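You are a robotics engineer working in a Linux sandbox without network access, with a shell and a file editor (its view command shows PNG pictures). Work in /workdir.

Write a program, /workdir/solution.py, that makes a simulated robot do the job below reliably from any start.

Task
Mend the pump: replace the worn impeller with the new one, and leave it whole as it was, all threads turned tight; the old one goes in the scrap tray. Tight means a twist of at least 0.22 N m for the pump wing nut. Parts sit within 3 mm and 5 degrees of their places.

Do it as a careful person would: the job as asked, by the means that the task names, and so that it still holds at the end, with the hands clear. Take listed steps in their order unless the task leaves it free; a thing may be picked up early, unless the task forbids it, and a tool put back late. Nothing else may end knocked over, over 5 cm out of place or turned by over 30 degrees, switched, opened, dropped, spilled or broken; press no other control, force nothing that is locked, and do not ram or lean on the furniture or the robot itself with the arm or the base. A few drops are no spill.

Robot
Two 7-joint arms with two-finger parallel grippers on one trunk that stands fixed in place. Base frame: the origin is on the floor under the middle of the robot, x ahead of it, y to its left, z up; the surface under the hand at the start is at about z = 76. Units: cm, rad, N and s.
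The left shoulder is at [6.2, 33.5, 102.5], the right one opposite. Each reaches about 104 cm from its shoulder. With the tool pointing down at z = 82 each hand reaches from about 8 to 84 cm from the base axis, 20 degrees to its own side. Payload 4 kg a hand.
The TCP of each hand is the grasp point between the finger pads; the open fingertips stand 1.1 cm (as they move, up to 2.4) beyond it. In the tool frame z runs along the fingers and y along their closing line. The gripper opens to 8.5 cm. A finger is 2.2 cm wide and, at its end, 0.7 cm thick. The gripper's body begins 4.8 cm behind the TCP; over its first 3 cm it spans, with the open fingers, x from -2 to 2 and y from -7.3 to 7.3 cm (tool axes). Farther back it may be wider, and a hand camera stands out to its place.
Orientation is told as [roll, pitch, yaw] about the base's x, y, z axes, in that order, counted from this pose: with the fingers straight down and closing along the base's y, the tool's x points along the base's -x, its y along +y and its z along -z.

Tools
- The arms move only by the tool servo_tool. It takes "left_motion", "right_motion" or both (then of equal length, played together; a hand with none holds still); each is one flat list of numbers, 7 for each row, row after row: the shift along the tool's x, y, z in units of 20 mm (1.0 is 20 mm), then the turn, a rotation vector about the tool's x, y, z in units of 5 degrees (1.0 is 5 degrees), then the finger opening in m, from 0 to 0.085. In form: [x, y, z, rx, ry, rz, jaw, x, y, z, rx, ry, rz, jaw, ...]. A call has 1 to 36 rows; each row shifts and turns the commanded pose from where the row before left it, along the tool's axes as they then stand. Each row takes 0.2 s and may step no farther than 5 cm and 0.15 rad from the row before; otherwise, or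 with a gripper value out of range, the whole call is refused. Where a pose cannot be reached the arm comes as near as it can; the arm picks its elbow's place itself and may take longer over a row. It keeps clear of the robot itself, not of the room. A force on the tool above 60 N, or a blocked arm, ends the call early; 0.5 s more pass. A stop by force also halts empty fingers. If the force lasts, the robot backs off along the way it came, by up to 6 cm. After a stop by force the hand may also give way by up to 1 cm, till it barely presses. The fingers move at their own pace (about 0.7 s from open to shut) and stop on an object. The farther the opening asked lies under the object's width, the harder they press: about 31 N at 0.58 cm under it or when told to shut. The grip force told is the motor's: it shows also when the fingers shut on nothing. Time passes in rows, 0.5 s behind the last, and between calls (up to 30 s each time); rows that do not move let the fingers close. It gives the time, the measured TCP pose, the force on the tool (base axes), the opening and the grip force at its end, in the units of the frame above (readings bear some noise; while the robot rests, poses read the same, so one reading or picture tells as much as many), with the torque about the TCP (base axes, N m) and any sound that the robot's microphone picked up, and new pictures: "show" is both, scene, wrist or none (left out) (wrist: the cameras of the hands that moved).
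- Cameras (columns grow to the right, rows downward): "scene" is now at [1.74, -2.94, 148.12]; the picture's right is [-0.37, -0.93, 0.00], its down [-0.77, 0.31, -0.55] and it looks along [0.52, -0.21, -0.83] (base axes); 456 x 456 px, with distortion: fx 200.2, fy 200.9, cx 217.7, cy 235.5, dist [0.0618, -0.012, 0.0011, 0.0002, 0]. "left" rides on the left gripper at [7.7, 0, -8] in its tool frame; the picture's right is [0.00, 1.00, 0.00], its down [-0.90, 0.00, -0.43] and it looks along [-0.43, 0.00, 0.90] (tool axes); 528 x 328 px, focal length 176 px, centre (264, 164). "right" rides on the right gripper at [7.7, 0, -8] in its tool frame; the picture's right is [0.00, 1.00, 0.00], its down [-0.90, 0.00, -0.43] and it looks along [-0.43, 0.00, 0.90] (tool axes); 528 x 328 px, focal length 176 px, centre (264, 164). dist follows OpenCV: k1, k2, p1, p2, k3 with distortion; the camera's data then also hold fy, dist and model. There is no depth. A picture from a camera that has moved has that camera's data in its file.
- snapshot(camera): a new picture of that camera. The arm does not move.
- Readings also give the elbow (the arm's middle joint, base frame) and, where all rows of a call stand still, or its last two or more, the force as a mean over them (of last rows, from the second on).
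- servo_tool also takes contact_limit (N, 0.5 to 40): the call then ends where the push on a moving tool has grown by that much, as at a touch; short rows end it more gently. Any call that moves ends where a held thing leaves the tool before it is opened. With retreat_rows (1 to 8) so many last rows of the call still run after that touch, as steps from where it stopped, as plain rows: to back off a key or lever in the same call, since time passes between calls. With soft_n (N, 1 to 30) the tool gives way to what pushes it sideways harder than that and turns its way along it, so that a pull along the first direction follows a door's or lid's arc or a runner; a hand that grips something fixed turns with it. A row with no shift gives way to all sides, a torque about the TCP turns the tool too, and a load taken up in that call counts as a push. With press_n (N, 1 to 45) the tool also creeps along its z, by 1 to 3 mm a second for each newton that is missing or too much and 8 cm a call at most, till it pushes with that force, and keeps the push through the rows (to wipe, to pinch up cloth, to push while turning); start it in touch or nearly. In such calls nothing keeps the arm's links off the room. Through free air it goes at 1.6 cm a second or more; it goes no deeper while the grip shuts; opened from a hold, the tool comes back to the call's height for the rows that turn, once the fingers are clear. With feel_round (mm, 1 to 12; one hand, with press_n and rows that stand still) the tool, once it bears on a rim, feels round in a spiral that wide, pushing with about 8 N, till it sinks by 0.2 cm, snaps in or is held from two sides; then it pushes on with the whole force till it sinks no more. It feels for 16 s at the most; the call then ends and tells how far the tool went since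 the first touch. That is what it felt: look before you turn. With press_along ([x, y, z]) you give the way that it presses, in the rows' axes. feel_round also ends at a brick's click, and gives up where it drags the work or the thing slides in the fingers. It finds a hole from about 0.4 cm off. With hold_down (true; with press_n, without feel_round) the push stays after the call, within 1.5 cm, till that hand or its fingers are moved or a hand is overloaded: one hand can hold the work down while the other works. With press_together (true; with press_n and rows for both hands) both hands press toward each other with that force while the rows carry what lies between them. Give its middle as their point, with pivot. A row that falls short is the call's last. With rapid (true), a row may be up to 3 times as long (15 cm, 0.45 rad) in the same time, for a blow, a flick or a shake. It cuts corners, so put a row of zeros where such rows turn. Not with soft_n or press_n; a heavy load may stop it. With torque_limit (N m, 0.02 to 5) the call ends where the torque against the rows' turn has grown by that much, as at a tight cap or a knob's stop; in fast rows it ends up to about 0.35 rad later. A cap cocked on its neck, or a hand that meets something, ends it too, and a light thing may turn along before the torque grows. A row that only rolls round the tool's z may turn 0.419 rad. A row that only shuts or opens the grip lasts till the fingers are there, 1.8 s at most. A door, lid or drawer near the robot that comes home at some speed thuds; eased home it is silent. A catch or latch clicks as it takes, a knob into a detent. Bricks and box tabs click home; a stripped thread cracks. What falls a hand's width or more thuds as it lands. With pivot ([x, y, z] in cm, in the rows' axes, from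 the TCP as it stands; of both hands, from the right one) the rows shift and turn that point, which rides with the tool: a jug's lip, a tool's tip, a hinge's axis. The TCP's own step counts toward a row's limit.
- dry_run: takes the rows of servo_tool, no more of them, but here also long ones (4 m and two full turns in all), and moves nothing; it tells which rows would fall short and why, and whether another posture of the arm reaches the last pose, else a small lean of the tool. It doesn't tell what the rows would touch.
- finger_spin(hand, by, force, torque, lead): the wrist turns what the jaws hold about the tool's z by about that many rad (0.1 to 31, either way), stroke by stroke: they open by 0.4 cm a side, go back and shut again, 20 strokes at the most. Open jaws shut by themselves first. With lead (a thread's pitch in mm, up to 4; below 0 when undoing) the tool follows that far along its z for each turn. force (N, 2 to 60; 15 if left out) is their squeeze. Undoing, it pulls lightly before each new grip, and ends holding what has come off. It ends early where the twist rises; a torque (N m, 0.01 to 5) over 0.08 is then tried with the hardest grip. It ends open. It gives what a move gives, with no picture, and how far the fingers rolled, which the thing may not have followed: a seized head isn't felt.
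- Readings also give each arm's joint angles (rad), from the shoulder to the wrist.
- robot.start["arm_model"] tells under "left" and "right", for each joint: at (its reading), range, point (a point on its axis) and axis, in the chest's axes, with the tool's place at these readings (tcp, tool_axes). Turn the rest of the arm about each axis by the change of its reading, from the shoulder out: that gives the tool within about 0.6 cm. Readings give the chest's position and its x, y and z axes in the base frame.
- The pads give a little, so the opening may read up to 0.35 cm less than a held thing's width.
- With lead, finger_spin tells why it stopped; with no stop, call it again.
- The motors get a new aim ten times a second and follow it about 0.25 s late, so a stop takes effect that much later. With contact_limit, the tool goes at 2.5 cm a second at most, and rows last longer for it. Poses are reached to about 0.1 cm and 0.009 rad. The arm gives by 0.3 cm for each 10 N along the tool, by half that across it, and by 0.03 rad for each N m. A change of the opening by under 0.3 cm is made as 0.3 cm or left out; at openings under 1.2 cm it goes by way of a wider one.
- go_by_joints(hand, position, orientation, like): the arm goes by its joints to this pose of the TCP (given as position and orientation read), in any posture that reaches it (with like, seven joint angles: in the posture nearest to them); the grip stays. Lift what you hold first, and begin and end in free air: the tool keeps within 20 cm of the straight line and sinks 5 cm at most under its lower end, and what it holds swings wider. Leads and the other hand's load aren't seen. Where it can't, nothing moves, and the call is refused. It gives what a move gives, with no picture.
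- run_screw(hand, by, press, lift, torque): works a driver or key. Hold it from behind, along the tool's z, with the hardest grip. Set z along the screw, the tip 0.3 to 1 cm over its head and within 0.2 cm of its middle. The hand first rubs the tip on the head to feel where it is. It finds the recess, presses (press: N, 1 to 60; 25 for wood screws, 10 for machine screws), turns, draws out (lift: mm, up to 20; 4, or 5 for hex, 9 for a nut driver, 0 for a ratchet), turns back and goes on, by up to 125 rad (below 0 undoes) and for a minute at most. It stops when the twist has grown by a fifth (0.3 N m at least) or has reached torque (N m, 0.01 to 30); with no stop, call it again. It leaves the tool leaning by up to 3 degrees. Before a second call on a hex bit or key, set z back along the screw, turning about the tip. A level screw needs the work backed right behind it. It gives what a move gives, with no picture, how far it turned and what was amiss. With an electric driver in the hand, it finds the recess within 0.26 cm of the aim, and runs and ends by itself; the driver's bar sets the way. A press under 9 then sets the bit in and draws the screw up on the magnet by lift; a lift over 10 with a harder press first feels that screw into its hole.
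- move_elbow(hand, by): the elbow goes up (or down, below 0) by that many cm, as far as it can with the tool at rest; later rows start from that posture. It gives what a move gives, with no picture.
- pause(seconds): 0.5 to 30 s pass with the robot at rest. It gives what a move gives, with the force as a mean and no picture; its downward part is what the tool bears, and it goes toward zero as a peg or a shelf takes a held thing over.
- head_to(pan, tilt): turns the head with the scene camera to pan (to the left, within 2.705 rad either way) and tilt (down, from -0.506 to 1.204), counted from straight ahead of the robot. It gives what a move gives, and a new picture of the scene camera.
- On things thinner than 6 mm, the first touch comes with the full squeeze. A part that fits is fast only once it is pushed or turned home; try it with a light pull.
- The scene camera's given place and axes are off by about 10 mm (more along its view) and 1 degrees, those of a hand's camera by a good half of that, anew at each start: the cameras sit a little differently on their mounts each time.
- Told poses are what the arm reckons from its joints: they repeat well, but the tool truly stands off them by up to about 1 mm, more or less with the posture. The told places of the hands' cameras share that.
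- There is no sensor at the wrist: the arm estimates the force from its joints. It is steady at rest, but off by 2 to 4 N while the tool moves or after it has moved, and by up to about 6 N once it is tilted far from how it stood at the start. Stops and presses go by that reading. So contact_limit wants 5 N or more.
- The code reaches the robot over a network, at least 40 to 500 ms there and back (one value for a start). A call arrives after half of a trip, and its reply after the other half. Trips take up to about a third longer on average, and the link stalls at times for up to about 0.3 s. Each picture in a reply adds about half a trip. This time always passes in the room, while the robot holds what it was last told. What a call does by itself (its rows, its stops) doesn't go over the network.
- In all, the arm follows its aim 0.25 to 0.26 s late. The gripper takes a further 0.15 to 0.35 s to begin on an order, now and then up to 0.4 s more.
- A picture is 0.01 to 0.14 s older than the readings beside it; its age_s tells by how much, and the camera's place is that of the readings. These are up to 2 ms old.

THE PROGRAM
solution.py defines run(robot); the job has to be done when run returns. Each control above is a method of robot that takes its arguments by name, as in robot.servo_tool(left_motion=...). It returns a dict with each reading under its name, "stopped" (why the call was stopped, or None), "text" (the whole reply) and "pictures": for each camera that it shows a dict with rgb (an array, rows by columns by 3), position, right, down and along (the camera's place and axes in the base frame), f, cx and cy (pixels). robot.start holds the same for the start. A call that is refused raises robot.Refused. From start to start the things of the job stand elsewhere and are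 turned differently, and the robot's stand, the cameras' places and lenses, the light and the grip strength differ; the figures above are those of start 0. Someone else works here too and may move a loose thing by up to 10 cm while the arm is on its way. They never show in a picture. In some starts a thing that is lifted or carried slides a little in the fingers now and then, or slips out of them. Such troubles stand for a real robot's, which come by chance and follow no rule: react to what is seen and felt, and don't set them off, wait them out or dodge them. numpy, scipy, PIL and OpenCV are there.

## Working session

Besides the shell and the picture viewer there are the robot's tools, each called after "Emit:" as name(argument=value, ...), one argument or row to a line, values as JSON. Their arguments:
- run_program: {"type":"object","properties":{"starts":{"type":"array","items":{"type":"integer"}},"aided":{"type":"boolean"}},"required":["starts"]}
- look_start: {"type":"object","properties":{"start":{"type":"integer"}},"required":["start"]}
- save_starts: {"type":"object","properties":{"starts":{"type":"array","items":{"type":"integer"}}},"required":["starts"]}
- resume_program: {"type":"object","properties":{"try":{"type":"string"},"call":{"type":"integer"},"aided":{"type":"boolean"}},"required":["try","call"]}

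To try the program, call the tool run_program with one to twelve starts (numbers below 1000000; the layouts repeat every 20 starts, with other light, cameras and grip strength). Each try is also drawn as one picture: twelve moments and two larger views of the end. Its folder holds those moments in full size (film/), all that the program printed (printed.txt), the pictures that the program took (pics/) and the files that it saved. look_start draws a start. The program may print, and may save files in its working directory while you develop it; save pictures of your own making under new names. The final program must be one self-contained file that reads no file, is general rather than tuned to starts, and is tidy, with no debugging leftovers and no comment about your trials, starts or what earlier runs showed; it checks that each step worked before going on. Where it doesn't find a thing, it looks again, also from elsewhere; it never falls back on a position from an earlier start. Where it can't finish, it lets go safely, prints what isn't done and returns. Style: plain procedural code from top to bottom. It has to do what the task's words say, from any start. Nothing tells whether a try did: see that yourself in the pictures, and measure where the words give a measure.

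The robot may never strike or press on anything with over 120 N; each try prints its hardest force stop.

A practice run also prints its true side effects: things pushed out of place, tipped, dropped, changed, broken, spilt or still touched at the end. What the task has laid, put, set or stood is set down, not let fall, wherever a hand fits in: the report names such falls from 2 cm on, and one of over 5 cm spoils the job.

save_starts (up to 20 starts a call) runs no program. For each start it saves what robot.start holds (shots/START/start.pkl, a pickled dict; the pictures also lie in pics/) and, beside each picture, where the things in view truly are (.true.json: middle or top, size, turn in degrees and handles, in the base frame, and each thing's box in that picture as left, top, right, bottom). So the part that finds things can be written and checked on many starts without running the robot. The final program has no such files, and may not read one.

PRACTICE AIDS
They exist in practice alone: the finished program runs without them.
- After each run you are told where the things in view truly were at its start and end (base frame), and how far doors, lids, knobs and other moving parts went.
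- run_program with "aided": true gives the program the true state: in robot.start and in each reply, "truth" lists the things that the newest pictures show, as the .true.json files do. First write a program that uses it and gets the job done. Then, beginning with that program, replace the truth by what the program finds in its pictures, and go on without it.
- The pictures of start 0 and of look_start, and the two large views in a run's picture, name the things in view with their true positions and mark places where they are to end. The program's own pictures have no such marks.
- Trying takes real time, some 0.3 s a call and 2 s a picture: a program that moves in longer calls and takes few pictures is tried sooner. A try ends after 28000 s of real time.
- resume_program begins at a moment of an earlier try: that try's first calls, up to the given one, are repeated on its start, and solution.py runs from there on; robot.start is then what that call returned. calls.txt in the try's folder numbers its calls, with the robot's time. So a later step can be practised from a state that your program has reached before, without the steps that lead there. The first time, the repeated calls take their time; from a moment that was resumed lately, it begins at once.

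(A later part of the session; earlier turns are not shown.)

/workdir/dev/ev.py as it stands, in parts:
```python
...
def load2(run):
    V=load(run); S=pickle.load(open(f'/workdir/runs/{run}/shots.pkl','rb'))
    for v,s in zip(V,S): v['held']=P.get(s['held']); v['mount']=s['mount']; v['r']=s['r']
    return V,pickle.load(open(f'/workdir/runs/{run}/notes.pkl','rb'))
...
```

```bash
cd /workdir; for s in 0 8; do echo "=== $s"; grep -v '^      c' runs/029_start$s/log.txt | grep -E 'MISHAP|TRUTH|seat |impeller|tray' | cut -c1-150 | head -60; done
```

```text
=== 0
57    spot #10 scrap tray [ 49.17 -40.67  76.  ] -92.4 0.0 q0.75
57    spot #10 new impeller [ 39.84 -21.38  76.  ] -77.2 0.0 q0.90
220 MISHAP take_off_nut FORCED first wing nut at [-3.6 -9.3 21. ] [48.24, -27.58, 96.99] 2.83
238 TRUTH [([0.0, 6.8, 14.9], -90.0, 0), ([7.9, -11.8, 0.7], -107.0, 90)]
478 MISHAP take_off_cover FORCED cover at [-0.6  7.  21. ] [51.94, -3.45, 97.06] 6.97
494 TRUTH [([-0.7, 3.3, 15.8], -91.0, 9)]
547    spot #23 scrap tray [ 49.2  -40.39  76.01] -92.4 0.0 q1.00
552    spot #24 worn impeller [ 53.03 -17.47  87.31] -90.0 0.0 q0.68
561    spot #25 worn impeller [ 53.02 -17.5   87.31] -90.0 0.0 q0.69
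574    held #26 worn impeller [ 53.37 -17.65  91.28] -80.1 0.5 q0.40
580 MISHAP scrap_worn_impeller FORCED worn impeller at [ -2.7 -15.1  21. ] [48.96, -40.15, 96.93] 3.73
592 TRUTH [([-2.5, -12.4, 1.4], -47.0, 0)]
592    spot #27 scrap tray [ 49.18 -40.45  76.01] -92.5 0.0 q1.00
599    spot #28 worn impeller [ 50.54 -29.81  76.  ] 12.6 0.0 q0.74
610    spot #29 worn impeller [ 50.48 -29.85  76.03] 13.0 0.1 q0.76
620 MISHAP scrap_worn_impeller the fingers do not get round the worn impeller [50.48, -29.95, 81.11] 4.21
638    spot #30 scrap tray [ 49.17 -40.42  76.01] -92.6 0.1 q1.00
645    spot #31 worn impeller [ 50.54 -29.82  75.99] 13.1 0.0 q0.86
658    spot #32 worn impeller [ 50.51 -29.84  75.99] 13.1 0.0 q0.86
694    spot #33 worn impeller [44.01  0.11 75.98] -0.2 0.0 q0.83
704    spot #34 worn impeller [44.03  0.08 76.01] -0.5 0.0 q0.76
714    held #35 worn impeller [44.14  0.09 80.08] -0.1 0.3 q0.70
725    tray #36 scrap tray [ 48.95 -40.49  75.92] -92.4 0.1 q0.88
739    spot #37 scrap tray [ 49.19 -40.45  76.01] -92.6 0.1 q1.00
739    spot #37 worn impeller [ 49.08 -40.37  76.4 ] -119.6 0.0 q0.81
755    spot #39 new impeller [ 39.83 -21.36  76.  ] -77.4 0.0 q0.92
764    spot #40 new impeller [ 39.81 -21.38  75.97] -77.4 0.0 q0.90
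775    held #41 new impeller [ 39.78 -21.33  80.04] -77.3 0.3 q0.78
780 MISHAP put_in_new_impeller FORCED new impeller at [-10.3  -3.   21. ] [44.18, -20.08, 97.01] 3.73
790 TRUTH [([-22.7, 2.0, -74.6], 139.0, 180)]
790    spot #42 new impeller [ 53.01 -17.51  87.3 ] -90.2 0.0 q0.00
799    spot #43 new impeller [ 53.01 -17.51  87.3 ] -90.2 0.0 q0.00
811    spot #44 new impeller [ 44.18 -20.08  76.  ] 0.0 0.0 q0.00
816    spot #45 new impeller [ 44.18 -20.08  76.  ] 0.0 0.0 q0.00
819    spot #46 new impeller [ 51. -12.  76.] 0.0 0.0 q0.00
823    spot #47 new impeller [ 49.04 -40.59  76.01] -1.3 0.0 q0.61
835    spot #48 new impeller [ 48.8  -40.87  76.02] -2.3 0.5 q0.57
848    spot #49 new impeller [ 49.12 -40.43  76.09] -1.2 1.0 q0.78
864    spot #50 new impeller [ 49.29 -40.78  76.13] -1.6 1.0 q0.61
901    spot #51 new impeller [44.48  0.01 76.  ] -118.2 0.0 q0.57
913    spot #52 new impeller [44.54 -0.05 76.01] -118.1 0.0 q0.63
926    held #53 new impeller [44.73 -0.34 79.95] -110.0 1.2 q0.40
932    held #54 new impeller [ 52.74 -17.4   90.12] -98.8 0.8 q0.57
939 seat new impeller 0 -0.03
945    sits #55 new impeller [ 53.02 -17.49  87.27] -90.0 0.3 q0.83
997 seat cover 0 -0.03
1057 MISHAP put_on_nut FORCED first wing nut at [  8.  -13.3  21. ] [60.67, -27.8, 96.95] 4.97
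1073 TRUTH [([-1.9, 16.1, 0.9], 179.0, 0), ([15.7, -21.7, 0.6], -98.0, 118)]
1491 MISHAP put_on_nut FORCED second wing nut at [-2.  16.1 17.4] [51.12, -1.91, 96.84] 2.83
1506 TRUTH [([-0.2, 20.0, 0.9], 118.0, 0), ([-0.0, -6.8, 14.9], -52.0, 0)]
1555 MISHAP put_on_nut FORCED second wing nut at [-0.1 12.  21. ] [53.04, -10.74, 96.99] 2.83
1566 TRUTH [([-0.3, 13.2, 0.9], 142.0, 0), ([-0.0, -6.8, 14.9], -52.0, 0)]
=== 8
47    spot #9 scrap tray [ 68.08 -35.34  75.98] -96.5 0.0 q0.66
47    spot #9 new impeller [ 41.69 -35.75  76.  ] -83.9 0.0 q0.84
378 MISHAP take_off_nut FORCED second wing nut at [-2.  16.   9.9] [50.94, -1.43, 84.8] 2.79
395 TRUTH [([-2.1, 16.1, 0.9], -173.0, 0), ([-1.9, -16.0, 0.9], 180.0, 0)]
421 MISHAP take_off_cover FORCED cover at [ 0.   0.  17.5] [53.02, -17.51, 95.51] 6.95
436 TRUTH [([0.0, 0.0, 14.8], -90.0, 0)]
453 MISHAP take_off_cover FORCED cover at [-0.  -0.  17.7] [52.93, -17.51, 95.6] 6.95
468 TRUTH [([-0.1, -0.1, 14.8], -90.0, 0)]
516    spot #21 scrap tray [ 67.83 -35.07  75.98] -96.6 0.0 q1.00
519    spot #22 worn impeller [ 52.95 -17.53  87.31] -90.2 0.0 q0.66
526    spot #23 worn impeller [ 52.98 -17.55  87.33] -90.2 0.0 q0.69
538    held #24 worn impeller [ 52.77 -17.6   91.37] -90.5 4.1 q0.57
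542 MISHAP scrap_worn_impeller FORCED worn impeller at [ 2.4 -5.3 21. ] [56.21, -24.5, 96.99] 3.72
551 TRUTH [([1.1, -3.2, 15.1], -50.0, 23)]
551    spot #25 scrap tray [ 67.83 -35.03  75.98] -96.8 0.0 q0.95
554    spot #26 worn impeller [ 52.98 -17.53  87.3 ] -90.3 0.0 q0.00
562    spot #27 worn impeller [ 52.98 -17.53  87.3 ] -90.3 0.0 q0.00
568    spot #28 worn impeller [ 56.21 -24.5   76.  ] 0.0 0.0 q0.00
574    spot #29 worn impeller [ 56.21 -24.5   76.  ] 0.0 0.0 q0.00
577    spot #30 worn impeller [ 51. -30.  76.] 0.0 0.0 q0.00
580    spot #31 worn impeller [ 51. -12.  76.] 0.0 0.0 q0.00
586    spot #32 worn impeller [ 51. -48.  76.] 0.0 0.0 q0.00
592    spot #33 worn impeller [51.  6. 76.] 0.0 0.0 q0.00
599    spot #34 worn impeller [ 51. -30.  76.] 0.0 0.0 q0.00
602    spot #35 worn impeller [ 51. -12.  76.] 0.0 0.0 q0.00
606    spot #36 worn impeller [ 41.89 -35.68  76.  ] -23.7 0.0 q0.68
620    spot #37 worn impeller [ 41.75 -35.74  76.01] -23.4 0.2 q0.81
653    spot #38 worn impeller [ 51.02 -43.    76.01] -60.2 0.0 q0.81
664    spot #39 worn impeller [ 51.02 -42.99  76.02] -60.2 0.0 q0.72
673    held #40 worn impeller [ 50.75 -42.91  80.01] -66.4 1.0 q0.51
685    tray #41 scrap tray [ 68.53 -35.12  75.95] -97.0 0.0 q0.85
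698    spot #42 scrap tray [ 67.84 -35.05  75.98] -96.8 0.0 q0.96
698    spot #42 worn impeller [ 67.84 -35.05  76.38] -96.8 0.0 q0.00
705    spot #43 scrap tray [ 67.86 -35.04  75.98] -96.8 0.1 q0.98
711    spot #44 worn impeller [ 67.56 -34.74  76.  ] 56.9 0.0 q0.74
722    spot #45 worn impeller [ 67.48 -34.81  76.06] 56.7 0.1 q0.80
755    spot #46 worn impeller [ 55.72 -41.5   76.01] 62.5 0.0 q0.76
765    spot #47 worn impeller [ 55.68 -41.5   76.03] 62.2 0.0 q0.72
777    held #48 worn impeller [ 55.85 -41.78  79.81] 71.3 0.8 q0.56
786    tray #49 scrap tray [ 67.65 -35.01  75.97] -96.6 0.1 q1.00
799    spot #50 scrap tray [ 67.65 -35.03  75.98] -96.8 0.1 q1.00
799    spot #50 worn impeller [ 67.65 -35.03  76.38] -96.8 0.1 q0.00
807    spot #51 scrap tray [ 67.63 -35.03  75.98] -96.9 0.1 q1.00
813    spot #52 worn impeller [ 67.37 -34.75  76.  ] 60.0 0.0 q0.73
824    spot #53 worn impeller [ 67.26 -34.81  76.03] 59.9 0.0 q0.77
856    spot #54 worn impeller [ 55.47 -41.9   76.01] 62.8 0.0 q0.76
867    spot #55 worn impeller [ 55.44 -41.86  76.02] 62.7 0.0 q0.73
878    held #56 worn impeller [ 55.67 -42.09  79.82] 72.9 0.9 q0.48
891    tray #57 scrap tray [ 68.26 -35.07  75.96] -96.9 0.1 q0.93
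904    spot #58 scrap tray [ 67.55 -35.01  75.98] -96.9 0.1 q1.00
904    spot #58 worn impeller [ 67.55 -35.01  76.38] -96.9 0.1 q0.00
913    spot #59 scrap tray [ 67.57 -35.    75.98] -96.9 0.1 q1.00
918    spot #60 worn impeller [ 67.51 -35.23  76.  ] -123.1 0.0 q0.76
931    spot #61 worn impeller [ 67.42 -35.3   76.05] -123.4 0.2 q0.77
962    spot #62 worn impeller [ 55.45 -43.05  76.01] -118.9 0.0 q0.78
973    spot #63 worn impeller [ 55.38 -43.02  76.02] -119.1 0.0 q0.75
984    spot #64 worn impeller [ 55.41 -43.02  76.04] -119.0 0.0 q0.72
995    spot #65 worn impeller [ 55.43 -43.02  76.07] -118.9 0.0 q0.73
1004    held #66 worn impeller [ 55.62 -43.32  79.91] -110.0 0.3 q0.52
1017    tray #67 scrap tray [ 68.21 -35.07  75.97] -97.1 0.1 q0.93
```

```bash
cd /workdir; for s in 1 11 14; do echo "=== $s"; grep -v '^      c' runs/029_start$s/log.txt | grep -E 'MISHAP|TRUTH|seat |impeller|tray' | cut -c1-150 | head -50; done; cat dev/redo.py; cat dev/t5.py
```

```text
=== 1
46    spot #9 scrap tray [ 56.13 -36.76  75.99] -81.3 0.0 q0.91
46    spot #9 new impeller [ 43.25 -39.96  76.  ] -62.9 0.0 q0.83
364 MISHAP take_off_nut FORCED second wing nut at [-2.  16.1 18.4] [51.09, -1.53, 93.47] 2.81
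379 TRUTH [([-2.0, 16.0, 0.9], -176.0, 0), ([-8.4, -13.4, 0.9], 180.0, 0)]
417 MISHAP take_off_cover FORCED cover at [-0.3  3.9 21. ] [52.14, -5.77, 97.0] 6.96
430 TRUTH [([-0.1, -0.0, 14.8], -90.0, 0)]
475    spot #22 scrap tray [ 56.03 -36.65  76.03] -81.4 0.0 q1.00
478    spot #23 worn impeller [ 53.03 -17.58  87.31] -89.7 0.0 q0.66
485    spot #24 worn impeller [ 53.06 -17.55  87.33] -89.6 0.0 q0.68
496    held #25 worn impeller [ 53.52 -17.37  91.54] -82.7 4.0 q0.42
499 MISHAP scrap_worn_impeller FORCED worn impeller at [  1.6 -11.3  21. ] [55.77, -36.48, 96.94] 3.72
512 TRUTH [([2.1, -10.4, 1.7], -172.0, 163)]
512    spot #26 scrap tray [ 56.   -36.67  76.06] -81.9 0.1 q0.84
515    spot #27 worn impeller [ 53.06 -17.57  87.3 ] -89.8 0.0 q0.00
524    spot #28 worn impeller [ 53.06 -17.57  87.3 ] -89.8 0.0 q0.00
529    spot #29 worn impeller [ 43.16 -39.89  76.01] -2.4 0.0 q0.73
543    spot #30 worn impeller [ 43.17 -39.9   76.02] -2.1 0.1 q0.77
573    spot #31 worn impeller [ 49.13 -46.56  76.  ] -60.2 0.0 q0.72
585    spot #32 worn impeller [ 49.12 -46.53  76.03] -60.5 0.0 q0.71
596    held #33 worn impeller [ 49.47 -46.46  80.02] -52.2 1.0 q0.46
606    tray #34 scrap tray [ 56.01 -36.64  76.01] -81.7 0.0 q0.75
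618    spot #35 scrap tray [ 56.03 -36.66  76.08] -81.7 0.1 q0.84
618    spot #35 worn impeller [ 56.03 -36.66  76.48] -81.7 0.1 q0.00
625    spot #36 scrap tray [ 56.01 -36.65  76.1 ] -81.6 0.1 q0.84
631    spot #37 worn impeller [ 55.81 -36.26  76.  ] -120.4 0.0 q0.75
645    spot #38 worn impeller [ 55.8  -36.39  76.03] -121.1 0.4 q0.76
677    spot #39 worn impeller [ 49.3  -46.53  76.  ] -171.7 0.0 q0.75
688    spot #40 worn impeller [ 49.26 -46.54  76.02] -171.9 0.0 q0.72
698    held #41 worn impeller [ 49.52 -46.74  79.97] -162.9 1.5 q0.53
707    tray #42 scrap tray [ 56.05 -36.6   76.04] -81.6 0.1 q0.78
720    spot #43 scrap tray [ 56.03 -36.63  76.12] -81.6 0.1 q0.84
720    spot #43 worn impeller [ 56.03 -36.63  76.52] -81.6 0.1 q0.00
728    spot #44 scrap tray [ 56.04 -36.62  76.13] -81.6 0.1 q0.86
734    spot #45 worn impeller [ 55.82 -36.27  76.  ] 179.0 0.0 q0.74
748    spot #46 worn impeller [ 55.79 -36.45  75.99] 178.5 0.3 q0.73
780    spot #47 worn impeller [ 49.36 -46.45  76.01] 123.6 0.0 q0.75
791    spot #48 worn impeller [ 49.32 -46.47  76.02] 123.4 0.0 q0.74
802    held #49 worn impeller [ 49.58 -46.74  79.89] 134.8 2.1 q0.49
811    tray #50 scrap tray [ 56.08 -36.56  76.08] -81.6 0.1 q0.72
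823    spot #51 scrap tray [ 56.06 -36.57  76.16] -81.6 0.1 q0.84
823    spot #51 worn impeller [ 55.8  -36.3   76.56] -59.6 0.1 q0.70
835    spot #53 new impeller [ 56.12 -36.06  76.02] -60.9 0.0 q0.87
849    spot #54 new impeller [ 55.85 -36.33  76.18] -60.6 0.2 q0.90
861    spot #55 new impeller [ 55.9  -36.3   76.35] -59.9 0.5 q0.94
891    spot #56 new impeller [ 48.1  -46.03  76.  ] -60.1 0.0 q0.93
903    spot #57 new impeller [ 48.1  -46.03  76.  ] -60.1 0.0 q0.00
903 MISHAP put_in_new_impeller the fingers do not get round the new impeller [48.15, -45.97, 84.25] 3.6
919    spot #59 new impeller [ 42.15 -41.89  76.  ] -61.7 0.0 q0.84
932    spot #60 new impeller [ 42.16 -41.89  76.01] -62.0 0.1 q0.88
942    held #61 new impeller [ 42.18 -41.88  79.99] -62.6 0.5 q0.76
=== 11
50    spot #9 scrap tray [ 73.27 -27.76  75.99] -89.6 0.0 q0.75
50    spot #9 new impeller [ 39.61 -21.69  76.  ] -59.4 0.0 q0.89
403 MISHAP take_off_cover FORCED cover at [-0.2  4.1 21. ] [52.11, -5.45, 96.87] 6.96
418 TRUTH [([0.0, 0.0, 14.8], -91.0, 0)]
437 MISHAP take_off_cover FORCED cover at [-0.4  3.5 21. ] [52.2, -6.96, 97.05] 6.96
450 TRUTH [([0.0, -0.1, 14.8], -91.0, 0)]
491    spot #21 scrap tray [ 73.29 -27.76  75.99] -89.4 0.0 q0.84
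493    spot #22 worn impeller [ 52.98 -17.5   87.31] -90.1 0.0 q0.63
500    spot #23 worn impeller [ 53.01 -17.5   87.33] -90.5 0.0 q0.66
511    held #24 worn impeller [ 52.84 -17.66  91.39] -90.4 5.2 q0.53
517 MISHAP scrap_worn_impeller FORCED worn impeller at [ 6.4 -8.3 21. ] [60.23, -26.81, 96.94] 3.72
528 TRUTH [([3.7, -13.7, 1.4], -87.0, 180)]
528    spot #25 scrap tray [ 73.34 -27.74  75.98] -89.5 0.1 q0.82
530    spot #26 worn impeller [ 53.   -17.51  87.3 ] -90.3 0.0 q0.00
539    spot #27 worn impeller [ 53.   -17.51  87.3 ] -90.3 0.0 q0.00
544    spot #28 worn impeller [ 60.23 -26.81  76.  ] 0.0 0.0 q0.00
550    spot #29 worn impeller [ 60.23 -26.81  76.  ] 0.0 0.0 q0.00
554    spot #30 worn impeller [ 51. -30.  76.] 0.0 0.0 q0.00
557    spot #31 worn impeller [ 51. -12.  76.] 0.0 0.0 q0.00
563    spot #32 worn impeller [ 51. -48.  76.] 0.0 0.0 q0.00
568    spot #33 worn impeller [51.  6. 76.] 0.0 0.0 q0.00
575    spot #34 worn impeller [ 51. -30.  76.] 0.0 0.0 q0.00
578    spot #35 worn impeller [ 51. -12.  76.] 0.0 0.0 q0.00
582    spot #36 worn impeller [ 51. -48.  76.] 0.0 0.0 q0.00
587    spot #37 worn impeller [51.  6. 76.] 0.0 0.0 q0.00
=== 14
52    spot #9 scrap tray [ 60.48 -45.59  75.98] -82.9 0.0 q0.73
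52    spot #9 new impeller [ 45.39 -37.39  76.  ] -74.9 0.0 q0.87
200 MISHAP take_off_nut FORCED first wing nut at [-0.5 -9.1 21. ] [51.94, -33.86, 96.94] 2.81
216 TRUTH [([0.0, 6.8, 14.9], -90.0, 0), ([-6.2, -8.9, 0.7], 165.0, 90)]
432 MISHAP take_off_cover FORCED cover at [-0.2 11.8 21. ] [52.64, -2.81, 97.01] 6.96
445 TRUTH [([0.1, 7.2, 12.8], -103.0, 77)]
554    spot #25 scrap tray [ 60.32 -45.3   75.99] -82.7 0.0 q1.00
557    spot #26 worn impeller [ 52.97 -22.52  87.3 ] -89.7 0.0 q0.68
564    spot #27 worn impeller [ 52.98 -22.53  87.3 ] -89.9 0.0 q0.71
573    held #28 worn impeller [ 52.87 -22.6   91.4 ] -90.6 4.3 q0.56
576 MISHAP scrap_worn_impeller FORCED worn impeller at [ 1.2 -3.8 21. ] [56.57, -34.0, 96.99] 3.74
587 TRUTH []
587    spot #29 scrap tray [ 60.35 -45.28  76.  ] -82.7 0.1 q1.00
590    spot #30 worn impeller [ 53.81 -25.06  89.51] -93.3 0.1 q0.60
597    spot #31 worn impeller [ 53.82 -25.04  89.54] -93.5 0.1 q0.72
605    held #32 worn impeller [ 53.76 -25.13  93.54] -93.4 0.8 q0.60
614    tray #33 scrap tray [ 60.31 -45.29  75.95] -82.8 0.1 q0.93
626    spot #34 scrap tray [ 60.33 -45.29  76.02] -82.8 0.1 q1.00
626    spot #34 worn impeller [ 60.24 -45.28  76.42] -58.7 0.1 q0.85
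638    spot #36 new impeller [ 45.37 -37.33  75.99] -74.5 0.0 q0.89
648    spot #37 new impeller [ 45.35 -37.28  75.99] -74.9 0.1 q0.86
656    held #38 new impeller [ 45.38 -37.31  80.03] -75.0 0.2 q0.70
662    held #39 new impeller [ 52.93 -22.51  90.08] -30.3 0.2 q0.74
667 MISHAP put_in_new_impeller FORCED new impeller at [-0.   0.  16.3] [52.97, -22.54, 91.92] 3.74
697 TRUTH [([-6.4, -25.5, 1.4], 60.0, 0)]
702    spot #41 new impeller [ 46.64 -48.07  76.  ] -59.8 0.0 q0.93
714    spot #42 new impeller [ 46.58 -48.01  75.99] -60.2 0.0 q0.83
724    held #43 new impeller [ 46.56 -48.    79.97] -60.4 0.2 q0.76
731    held #44 new impeller [ 53.09 -22.56  90.19] -150.1 0.4 q0.83
738 seat new impeller 0 0.01
742    sits #45 new impeller [ 52.95 -22.59  87.28] -90.0 0.4 q0.92
782 MISHAP put_on_cover FORCED cover at [-0.5  7.  21. ] [53.16, -22.42, 96.99] 6.96
794 TRUTH [([-6.3, 20.6, 1.3], -107.0, 180)]
850 MISHAP put_on_cover a pose was out of reach [52.11, 8.61, 90.13] 3.85
903 MISHAP put_on_cover the fingers do not get round the cover [43.01, -13.5, 85.22] 3.85
964 MISHAP put_on_cover the fingers do not get round the cover [43.05, -13.55, 85.38] 3.81
1019 MISHAP put_on_cover a pose was out of reach [50.14, 9.95, 89.81] 3.85
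1072 MISHAP put_on_cover the fingers do not get round the cover [42.95, -13.64, 85.35] 3.77
1127 MISHAP put_on_cover a pose was out of reach [50.08, 9.98, 89.82] 3.77
1181 MISHAP put_on_cover the fingers do not get round the cover [42.95, -13.56, 85.17] 3.85
1235 MISHAP put_on_cover a pose was out of reach [50.32, 10.15, 90.24] 3.77
1288 MISHAP put_on_cover the fingers do not get round the cover [43.0, -13.41, 85.11] 3.85
# re-run the noted fits from their noted poses with the present code
exec(open('dev/ev.py').read().split("if __name__")[0])
WOOD={}
def wood_of(V):
    v=V[9] if len(V)>40 and V[9]['tool'][0][2]>105 else V[1]
    rgb=v['rgb']; r,g,b=[rgb[...,k]+1 for k in range(3)]
    m=(r>1.05*g)&(r<1.65*g)&(g>1.2*b)&(r>140); return np.median(yellowness(rgb)[m])
if __name__=='__main__':
  G={}
  for d in sorted(sum([glob.glob(f'/workdir/runs/{a}_*') for a in sys.argv[1:]],[])):
    V,N=load2(d.split('/')[-1]); state['wood']=wood_of(V)
    for n in N:
        v=V[n['shot']]; part=P[n['part']]; state['mount']=n['mount']
        ts=[t for t in v['truth'] if TN[n['part']] in t['name'] and 'centre' in t]
        if n['tag']=='cal' or not ts or n['quality']<0.3: continue
        give={'held':HELD_NUT if is_nut(part) else HELD,'nut on':(0.1, 0.1, 0.4, 0.004, 0.004, 1),'sits':(1,1,1,.05,.05,1)}.get(n['tag'],LEVEL if n['shot']>1 else UNSURE)
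        pose,q=refine(v,part,n['pose'],give)
        t=true(v,TN[n['part']],pose[0]); up=tilt_of(pose)<0.5
        e=err(pose,t,part); e[:2]=(v['tool'][1].T@np.r_[e[:2],0])[:2]
        if not up: e[:2]=(middle_of(part,pose)-t[0])[:2]; e[2:]=0
        ok=np.hypot(*e[:2])<0.8 or n['shot']<2
        near=np.linalg.norm(v['tool'][0]-pose[0])<9
        G.setdefault((n['tag'],n['part'].split(' ',1)[1] if is_nut(part) else n['part'],'true' if ok else 'FALSE','near' if near else 'far',up),[]).append(np.r_[e,n['quality'],q])
  for k in sorted(G):
    a=np.array(G[k]); print(k,len(a),'med',np.median(a[:,:5],0),'max',abs(a[:,:2]).max(0),'q old',np.percentile(a[:,5],[0,50,100]),'new',np.percentile(a[:,6],[0,50,100]))
exec(open('dev/redo.py').read().split("if __name__=='__main__':")[0])
import sys
ims=[]
for run,shots,py,g in (('027_start19',(10,11,12,13),-22.5,(np.radians(127),8.7,5.5,1.15)),('026_start8',(1,2,3),-17.5,(PI/2,5.9,12.6,1.4))):
    V,N=load2(run); state.update(mount=N[-1]['mount'],pump=standing([53,py],BENCH,-PI/2),calibrated=True,wood=43)
    guess=chain(standing([53,py],BENCH,g[0]),(np.array([g[1],0,g[2]]),turn([0,g[3],0])))
    for k in shots:
        v=V[k]; pose,q=refine(v,COVER,guess,ASKEW)
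        m=match_edges(v,COVER,pose,2.5)
        print(run,k,pose[0]-guess[0],np.degrees(tilt_of(pose)).round(),round(q,2),len(m[0]),m[3].sum())
        im=np.ascontiguousarray(cv2.resize(v['rgb'].astype(np.uint8),None,fx=2,fy=2,interpolation=cv2.INTER_CUBIC))
        for p in project(v,place(pose,m[0])): cv2.circle(im,(int(p[0]*2+.5),int(p[1]*2+.5)),1,(255,0,255),-1)
        c=(project(v,pose[0])*2).astype(int); c=np.clip(c,[150,150],[906,506])
        ims.append(im[c[1]-150:c[1]+150,c[0]-150:c[0]+150])
ims.append(ims[-1]*0)
cv2.imwrite('dev/a.png',np.concatenate([np.concatenate(ims[:4],1),np.concatenate(ims[4:8],1)],0)[...,::-1])
```

```bash
cd /workdir; cat dev/ev.py | head -40; cat > dev/t6.py <<'EOF'
exec(open('dev/redo.py').read().split("if __name__=='__main__':")[0])
ims=[]
for run,k in (('029_start1',26),('029_start1',29),('029_start11',25),('029_start11',28),('029_start8',26),('029_start8',27)):
    V,N=load2(run); ims.append(V[k]['rgb'].astype(np.uint8))
cv2.imwrite('dev/a.png',np.concatenate([np.concatenate(ims[i:i+2],1) for i in (0,2,4)],0)[...,::-1])
EOF
python3 dev/t6.py; grep -v '^      c' runs/029_start14/log.txt | sed -n '/^782/,/^1020/p'; grep -v '^      c' runs/029_start1/log.txt | tail -22
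```

```text
exec(open('/workdir/dev/h.py').read())
import glob
P={p['name']:p for p in (COVER,HOUSING,NEW,WORN,TRAY,*NUTS)}; P['wing nut']=NUTS[0]; TN={'cover':'cover','pump':'sump','new impeller':'new','worn impeller':'worn','scrap tray':'tray','wing nut':'nut','first wing nut':'nut','second wing nut':'nut'}
def load2(run):
    V=load(run); S=pickle.load(open(f'/workdir/runs/{run}/shots.pkl','rb'))
    for v,s in zip(V,S): v['held']=P.get(s['held']); v['mount']=s['mount']; v['r']=s['r']
    return V,pickle.load(open(f'/workdir/runs/{run}/notes.pkl','rb'))
if __name__=='__main__' and len(sys.argv)>1:
    G={}
    for d in sorted(glob.glob(f'/workdir/runs/{sys.argv[1]}_*')):
        V,N=load2(d.split('/')[-1])
        for n in N:
            v=V[n['shot']]; t=true(v,TN[n['part']],n['pose'][0])
            if t is None or n['tag']=='cal': continue
            e=err(n['pose'],t,P[n['part']]); e[:2]=(v['tool'][1].T@np.r_[e[:2],0])[:2]
            G.setdefault((n['tag'],n['part']),[]).append((np.r_[e,n['quality']],d[-2:].strip('t')+'#%d'%n['shot']))
    for k,l in G.items():
        a=np.array([x for x,_ in l]); print(k,len(a),'med',np.median(a,0),'max',abs(a[:,:5]).max(0),'minq %.2f'%a[:,5].min())
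        for x,w in l:
            if np.hypot(*x[:2])>0.22 or x[5]<0.5: print('     ',w,x)
782 MISHAP put_on_cover FORCED cover at [-0.5  7.  21. ] [53.16, -22.42, 96.99] 6.96
794 TRUTH [([-6.3, 20.6, 1.3], -107.0, 180)]
794    spot #50 cover [ 52.99 -22.54  89.5 ] -89.9 0.0 q0.00
802    spot #51 cover [ 52.99 -22.54  89.5 ] -89.9 0.0 q0.00
808    spot #52 cover [ 61.79 -22.52  81.6 ] 90.1 65.9 q0.00
812    spot #53 cover [ 52.98 -13.74  81.6 ] -179.9 65.9 q0.00
819    spot #54 cover [ 53.   -31.34  81.6 ] 0.1 65.9 q0.00
828    spot #55 cover [ 44.19 -22.55  81.6 ] -89.9 65.9 q0.00
834    spot #56 cover [ 53.16 -22.42  76.  ] 0.0 0.0 q0.00
840    spot #57 cover [48.65 -3.59 78.6 ] 74.1 180.0 q0.64
850 MISHAP put_on_cover a pose was out of reach [52.11, 8.61, 90.13] 3.85
861    spot #58 pump [ 53.   -22.54  89.45] -89.9 0.0 q0.86
865    spot #59 cover [ 52.99 -13.74  81.6 ] -179.9 65.9 q0.00
869    spot #60 cover [ 44.2  -22.55  81.6 ] -89.9 65.9 q0.00
876    spot #61 cover [ 61.8  -22.53  81.6 ] 90.1 65.9 q0.00
880    spot #62 cover [ 53.01 -31.34  81.6 ] 0.1 65.9 q0.00
887    spot #63 cover [46.7  -1.91 78.59] 73.1 180.0 q0.99
903 MISHAP put_on_cover the fingers do not get round the cover [43.01, -13.5, 85.22] 3.85
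922    spot #64 pump [ 53.   -22.5   89.43] -90.0 0.0 q0.86
926    spot #65 cover [ 53.  -13.7  81.6] 180.0 65.9 q0.00
930    spot #66 cover [ 44.2  -22.49  81.6 ] -90.0 65.9 q0.00
937    spot #67 cover [ 61.8 -22.5  81.6] 90.0 65.9 q0.00
941    spot #68 cover [ 52.99 -31.3   81.6 ] -0.0 65.9 q0.00
949    spot #69 cover [46.68 -1.9  78.58] 73.2 180.0 q1.00
964 MISHAP put_on_cover the fingers do not get round the cover [43.05, -13.55, 85.38] 3.81
983    spot #70 pump [ 52.99 -22.53  89.44] -90.1 0.0 q0.86
987    spot #71 cover [ 53.01 -13.73  81.6 ] 179.9 65.9 q0.00
992    spot #72 cover [ 44.19 -22.52  81.6 ] -90.1 65.9 q0.00
998    spot #73 cover [ 61.79 -22.54  81.6 ] 89.9 65.9 q0.00
1003    spot #74 cover [ 52.98 -31.33  81.6 ] -0.1 65.9 q0.00
1010    spot #75 cover [46.7  -1.89 78.58] 73.2 180.0 q1.00
1019 MISHAP put_on_cover a pose was out of reach [50.14, 9.95, 89.81] 3.85
1030    spot #76 pump [ 53.   -22.54  89.43] -90.1 0.0 q0.86
1034    spot #77 cover [ 53.02 -13.74  81.6 ] 179.9 65.9 q0.00
1038    spot #78 cover [ 44.2  -22.53  81.6 ] -90.1 65.9 q0.00
1045    spot #79 cover [ 61.8  -22.56  81.6 ] 89.9 65.9 q0.00
1050    spot #80 cover [ 52.99 -31.34  81.6 ] -0.1 65.9 q0.00
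1057    spot #81 cover [46.67 -1.88 78.58] 73.2 180.0 q1.00
1072 MISHAP put_on_cover the fingers do not get round the cover [42.95, -13.64, 85.35] 3.77
1093    spot #82 pump [ 52.97 -22.54  89.43] -90.2 0.0 q0.86
1097    spot #83 cover [ 52.99 -13.74  81.6 ] 179.8 65.9 q0.00
1101    spot #84 cover [ 44.17 -22.51  81.6 ] -90.2 65.9 q0.00
1108    spot #85 cover [ 61.77 -22.56  81.6 ] 89.8 65.9 q0.00
1112    spot #86 cover [ 52.94 -31.34  81.6 ] -0.2 65.9 q0.00
1119    spot #87 cover [46.71 -1.88 78.58] 73.2 180.0 q0.99
1127 MISHAP put_on_cover a pose was out of reach [50.08, 9.98, 89.82] 3.77
1139    spot #88 pump [ 52.99 -22.53  89.44] -90.1 0.0 q0.86
1143    spot #89 cover [ 53.01 -13.73  81.6 ] 179.9 65.9 q0.00
1147    spot #90 cover [ 44.19 -22.51  81.6 ] -90.1 65.9 q0.00
1154    spot #91 cover [ 61.79 -22.55  81.6 ] 89.9 65.9 q0.00
1159    spot #92 cover [ 52.97 -31.33  81.6 ] -0.1 65.9 q0.00
1166    spot #93 cover [46.69 -1.89 78.6 ] 73.2 180.0 q1.00
1181 MISHAP put_on_cover the fingers do not get round the cover [42.95, -13.56, 85.17] 3.85
1201    spot #94 pump [ 52.99 -22.54  89.43] -90.2 0.0 q0.86
1205    spot #95 cover [ 53.02 -13.74  81.6 ] 179.8 65.9 q0.00
1210    spot #96 cover [ 44.19 -22.51  81.6 ] -90.2 65.9 q0.00
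1216    spot #97 cover [ 61.79 -22.56  81.6 ] 89.8 65.9 q0.00
1220    spot #98 cover [ 52.97 -31.34  81.6 ] -0.2 65.9 q0.00
1228    spot #99 cover [46.72 -1.92 78.59] 73.2 180.0 q1.00
1235 MISHAP put_on_cover a pose was out of reach [50.32, 10.15, 90.24] 3.77
1246    spot #100 pump [ 52.99 -22.53  89.44] -90.2 0.0 q0.86
1250    spot #101 cover [ 53.02 -13.73  81.6 ] 179.8 65.9 q0.00
1255    spot #102 cover [ 44.19 -22.5   81.6 ] -90.2 65.9 q0.00
1261    spot #103 cover [ 61.79 -22.56  81.6 ] 89.8 65.9 q0.00
1266    spot #104 cover [ 52.96 -31.33  81.6 ] -0.2 65.9 q0.00
1273    spot #105 cover [46.72 -1.9  78.59] 73.2 180.0 q1.00
1288 MISHAP put_on_cover the fingers do not get round the cover [43.0, -13.41, 85.11] 3.85
861    spot #55 new impeller [ 55.9  -36.3   76.35] -59.9 0.5 q0.94
891    spot #56 new impeller [ 48.1  -46.03  76.  ] -60.1 0.0 q0.93
903    spot #57 new impeller [ 48.1  -46.03  76.  ] -60.1 0.0 q0.00
903 MISHAP put_in_new_impeller the fingers do not get round the new impeller [48.15, -45.97, 84.25] 3.6
915    spot #58 pump [ 53.05 -17.54  89.47] -89.8 0.1 q0.87
919    spot #59 new impeller [ 42.15 -41.89  76.  ] -61.7 0.0 q0.84
932    spot #60 new impeller [ 42.16 -41.89  76.01] -62.0 0.1 q0.88
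942    held #61 new impeller [ 42.18 -41.88  79.99] -62.6 0.5 q0.76
947 MISHAP put_in_new_impeller FORCED new impeller at [-2.7 -6.1 21. ] [52.19, -19.53, 96.99] 3.72
960 TRUTH [([-5.5, -8.2, 1.4], -99.0, 180)]
960    spot #62 new impeller [ 53.05 -17.54  87.3 ] -89.8 0.0 q0.00
969    spot #63 new impeller [ 53.05 -17.54  87.3 ] -89.8 0.0 q0.00
974    spot #64 new impeller [ 52.19 -19.53  76.  ] 0.0 0.0 q0.00
982    spot #65 new impeller [ 52.19 -19.53  76.  ] 0.0 0.0 q0.00
984    spot #66 new impeller [ 51. -12.  76.] 0.0 0.0 q0.00
988    spot #67 new impeller [ 51. -30.  76.] 0.0 0.0 q0.00
992    spot #68 new impeller [51.  6. 76.] 0.0 0.0 q0.00
997    spot #69 new impeller [ 51. -48.  76.] 0.0 0.0 q0.00
1004    spot #70 new impeller [ 51. -12.  76.] 0.0 0.0 q0.00
1007    spot #71 new impeller [ 51. -30.  76.] 0.0 0.0 q0.00
1011    spot #72 new impeller [51.  6. 76.] 0.0 0.0 q0.00
1017    spot #73 new impeller [ 51. -48.  76.] 0.0 0.0 q0.00
```

View /workdir/dev/a.png

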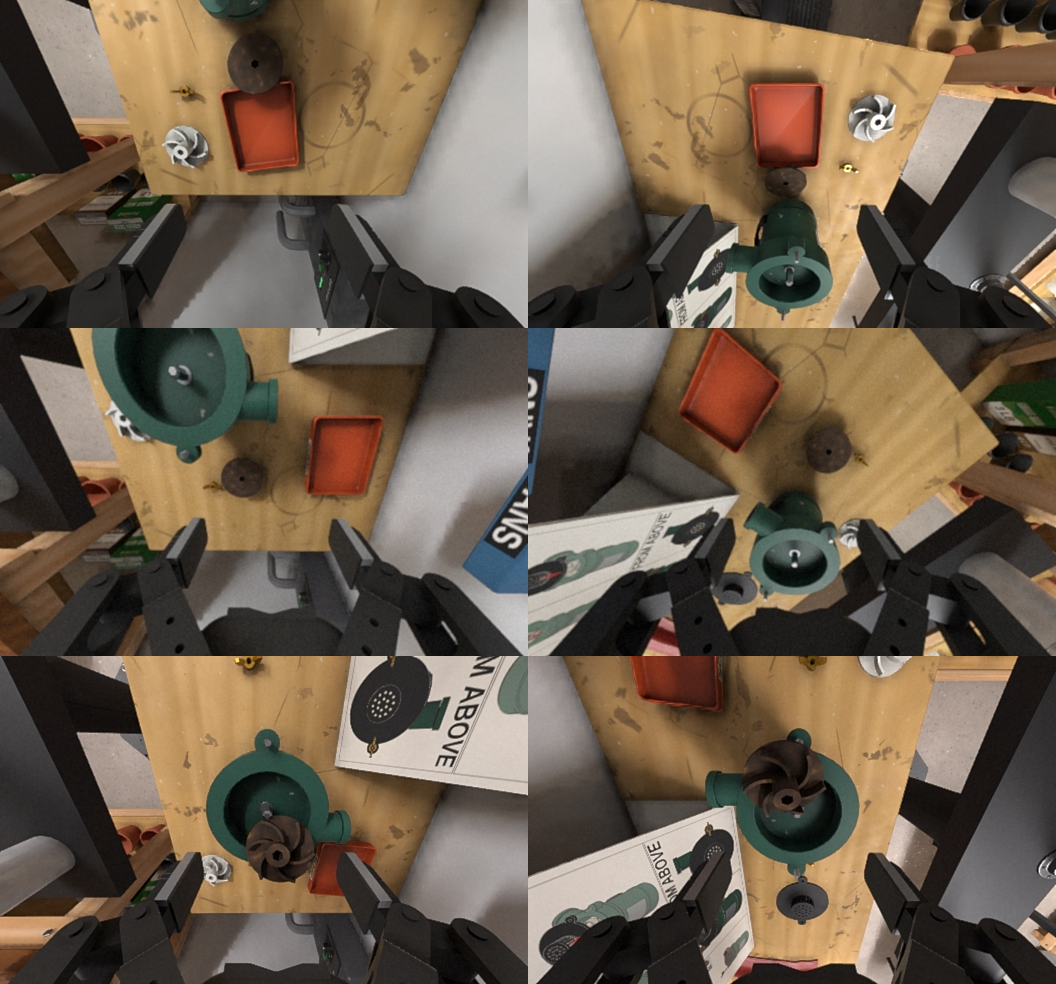

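```bash
cd /workdir; ls runs | sed 's/_.*//' | uniq -c | tr '\n' ' '; echo; for f in runs/0*/log.txt; do grep -H 'MISHAP' $f | grep -v FORCED | grep -vE 'get round|out of reach|missed' | sed 's/runs\///; s/\/log.txt//' | cut -c1-170; done | head -50
```

```text
      1 002       1 003       1 004       1 005       6 006       1 007       1 008       1 009       1 010       1 011       2 012       1 013       4 014       1 015       1 016       8 017      12 018       1 019       1 020       1 021       4 022       1 023      10 024       1 025       1 026       1 027       1 028      10 029 
017_start10:185 MISHAP take_off_nut stopped in row 24 (right hand): the held thing left the tool; the comm [50.92, -1.49, 85.29] 0.0
017_start10:380 MISHAP take_off_nut stopped in row 5 (right hand): the held thing left the tool; the comma [53.07, -10.67, 93.17] 0.0
017_start10:407 MISHAP take_off_nut the second wing nut is not where it was seen [44.23, -14.4, 96.02] 4.99
017_start10:426 MISHAP take_off_nut the second wing nut is not where it was seen [47.25, -14.8, 96.62] 2.99
017_start10:447 MISHAP take_off_nut the second wing nut is not where it was seen [46.15, -14.35, 98.14] 4.99
017_start10:479 MISHAP take_off_nut the second wing nut is not where it was seen [65.59, -9.11, 84.06] 5.08
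017_start10:500 MISHAP take_off_nut the second wing nut is not where it was seen [49.33, -21.03, 98.69] 2.99
017_start10:521 MISHAP take_off_nut the second wing nut is not where it was seen [44.43, -14.05, 95.97] 4.99
017_start10:544 MISHAP take_off_nut the second wing nut is not where it was seen [48.2, -23.42, 96.47] 4.99
017_start10:572 MISHAP take_off_nut the second wing nut is not where it was seen [46.22, -13.99, 98.13] 4.99
017_start10:592 MISHAP take_off_nut the second wing nut is not where it was seen [48.14, -23.33, 96.35] 4.99
017_start11:175 MISHAP take_off_nut stopped in row 5 (right hand): the held thing left the tool; the comma [52.98, -24.38, 93.18] 0.0
017_start11:208 MISHAP take_off_nut the first wing nut is not where it was seen [55.71, -22.66, 95.95] 5.04
017_start11:240 MISHAP take_off_nut the first wing nut is not where it was seen [53.41, -21.47, 94.43] 3.04
017_start11:267 MISHAP take_off_nut the first wing nut is not where it was seen [44.08, -14.57, 95.99] 5.04
017_start11:322 MISHAP take_off_nut the first wing nut is not where it was seen [53.51, -21.35, 94.4] 3.04
017_start11:350 MISHAP take_off_nut the first wing nut is not where it was seen [53.47, -21.41, 94.43] 3.04
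017_start11:377 MISHAP take_off_nut the first wing nut is not where it was seen [44.17, -14.59, 96.03] 5.04
017_start11:406 MISHAP take_off_nut the first wing nut is not where it was seen [53.48, -21.39, 94.43] 3.04
017_start11:433 MISHAP take_off_nut the first wing nut is not where it was seen [44.3, -14.36, 95.93] 5.04
017_start11:461 MISHAP take_off_nut the first wing nut is not where it was seen [53.52, -21.46, 94.43] 3.04
017_start13:520 MISHAP put_on_cover stopped in row 5 (right hand): the held thing left the tool; the comma [49.96, 10.64, 83.12] 4.16
017_start13:596 MISHAP put_on_cover the cover is not where it was seen [67.96, 3.64, 87.23] 7.07
017_start17:177 MISHAP take_off_nut stopped in row 6 (right hand): the held thing left the tool; the comma [51.01, -6.44, 94.29] 0.0
017_start17:554 MISHAP put_on_cover stopped in row 7 (right hand): the held thing left the tool; the comma [49.41, -1.42, 97.75] 0.0
017_start5:531 MISHAP put_on_cover the cover is not where it was seen [50.45, 10.85, 82.89] 6.93
017_start7:180 MISHAP take_off_nut stopped in row 16 (right hand): the held thing left the tool; the comm [56.47, -1.81, 96.84] 0.0
018_start12:322 MISHAP take_off_nut stopped in row 1 (right hand): the held thing left the tool; the comma [52.99, -10.74, 96.85] 0.0
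018_start12:342 MISHAP take_off_nut the second wing nut is not in the fingers [52.71, -10.34, 93.22] 0.88
018_start14:712 MISHAP put_on_nut stopped in row 1 (right hand): the held thing left the tool; the comma [49.05, -8.32, 79.07] 0.0
018_start15:498 MISHAP take_off_nut the second wing nut is not in the fingers [52.68, -10.12, 93.71] 0.47
018_start18:479 MISHAP take_off_nut stopped in row 1 (right hand): the held thing left the tool; the comma [51.0, -10.78, 96.89] 0.0
018_start19:672 MISHAP put_in_new_impeller stopped in row 1 (right hand): the held thing left the tool; the comma [42.13, -40.75, 84.11] 0.0
018_start4:859 MISHAP put_on_nut stopped in row 7 (right hand): the held thing left the tool; the comma [55.28, -40.31, 83.95] 0.0
018_start4:941 MISHAP put_on_nut stopped in row 18 (right hand): the held thing left the tool; the comm [49.75, -33.57, 88.6] 0.0
018_start4:978 MISHAP put_on_nut stopped in row 2 (right hand): the force on the tool passed its limit  [60.91, -25.02, 88.77] 6.29
018_start4:981 MISHAP put_on_nut stopped in row 2 (right hand): the force on the tool passed its limit  [60.7, -25.25, 88.82] 7.8
018_start4:984 MISHAP put_on_nut stopped in row 2 (right hand): the force on the tool passed its limit  [60.91, -25.09, 89.24] 8.52
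018_start9:595 MISHAP put_on_cover stopped in row 4 (right hand): the held thing left the tool; the comma [50.53, 11.08, 96.22] 0.55
018_start9:968 MISHAP put_on_nut stopped in row 5 (right hand): the held thing left the tool; the comma [50.9, -1.71, 82.65] 0.0
018_start9:1376 MISHAP put_on_nut stopped in row 8 (right hand): the held thing left the tool; the comma [39.3, -16.72, 85.71] 0.0
022_start10:581 MISHAP put_on_cover stopped in row 6 (right hand): the held thing left the tool; the comma [51.52, 5.23, 97.02] 0.0
022_start11:410 MISHAP take_off_cover stopped in row 32 (right hand): the held thing left the tool; the comm [51.06, 10.54, 81.53] 3.76
022_start11:506 MISHAP scrap_worn_impeller stopped in row 18 (right hand): the held thing left the tool; the comm [61.26, -32.39, 97.68] 0.0
022_start11:547 MISHAP scrap_worn_impeller stopped in row 7 (right hand): the held thing left the tool; the comma [61.55, -31.46, 97.02] 0.0
022_start11:641 MISHAP scrap_worn_impeller the worn impeller could not be set down in the tray [61.02, -36.49, 98.08] 2.2
022_start11:751 MISHAP scrap_worn_impeller the worn impeller could not be set down in the tray [61.05, -36.55, 98.08] 2.24
022_start12:352 MISHAP take_off_nut stopped in row 3 (right hand): the held thing left the tool; the comma [53.05, -10.74, 96.78] 0.0
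022_start12:858 MISHAP put_on_nut stopped in row 5 (right hand): the held thing left the tool; the comma [56.98, -2.73, 96.87] 0.0
022_start15:695 MISHAP put_on_nut stopped in row 7 (right hand): the held thing left the tool; the comma [46.82, -30.88, 97.01] 0.0
```

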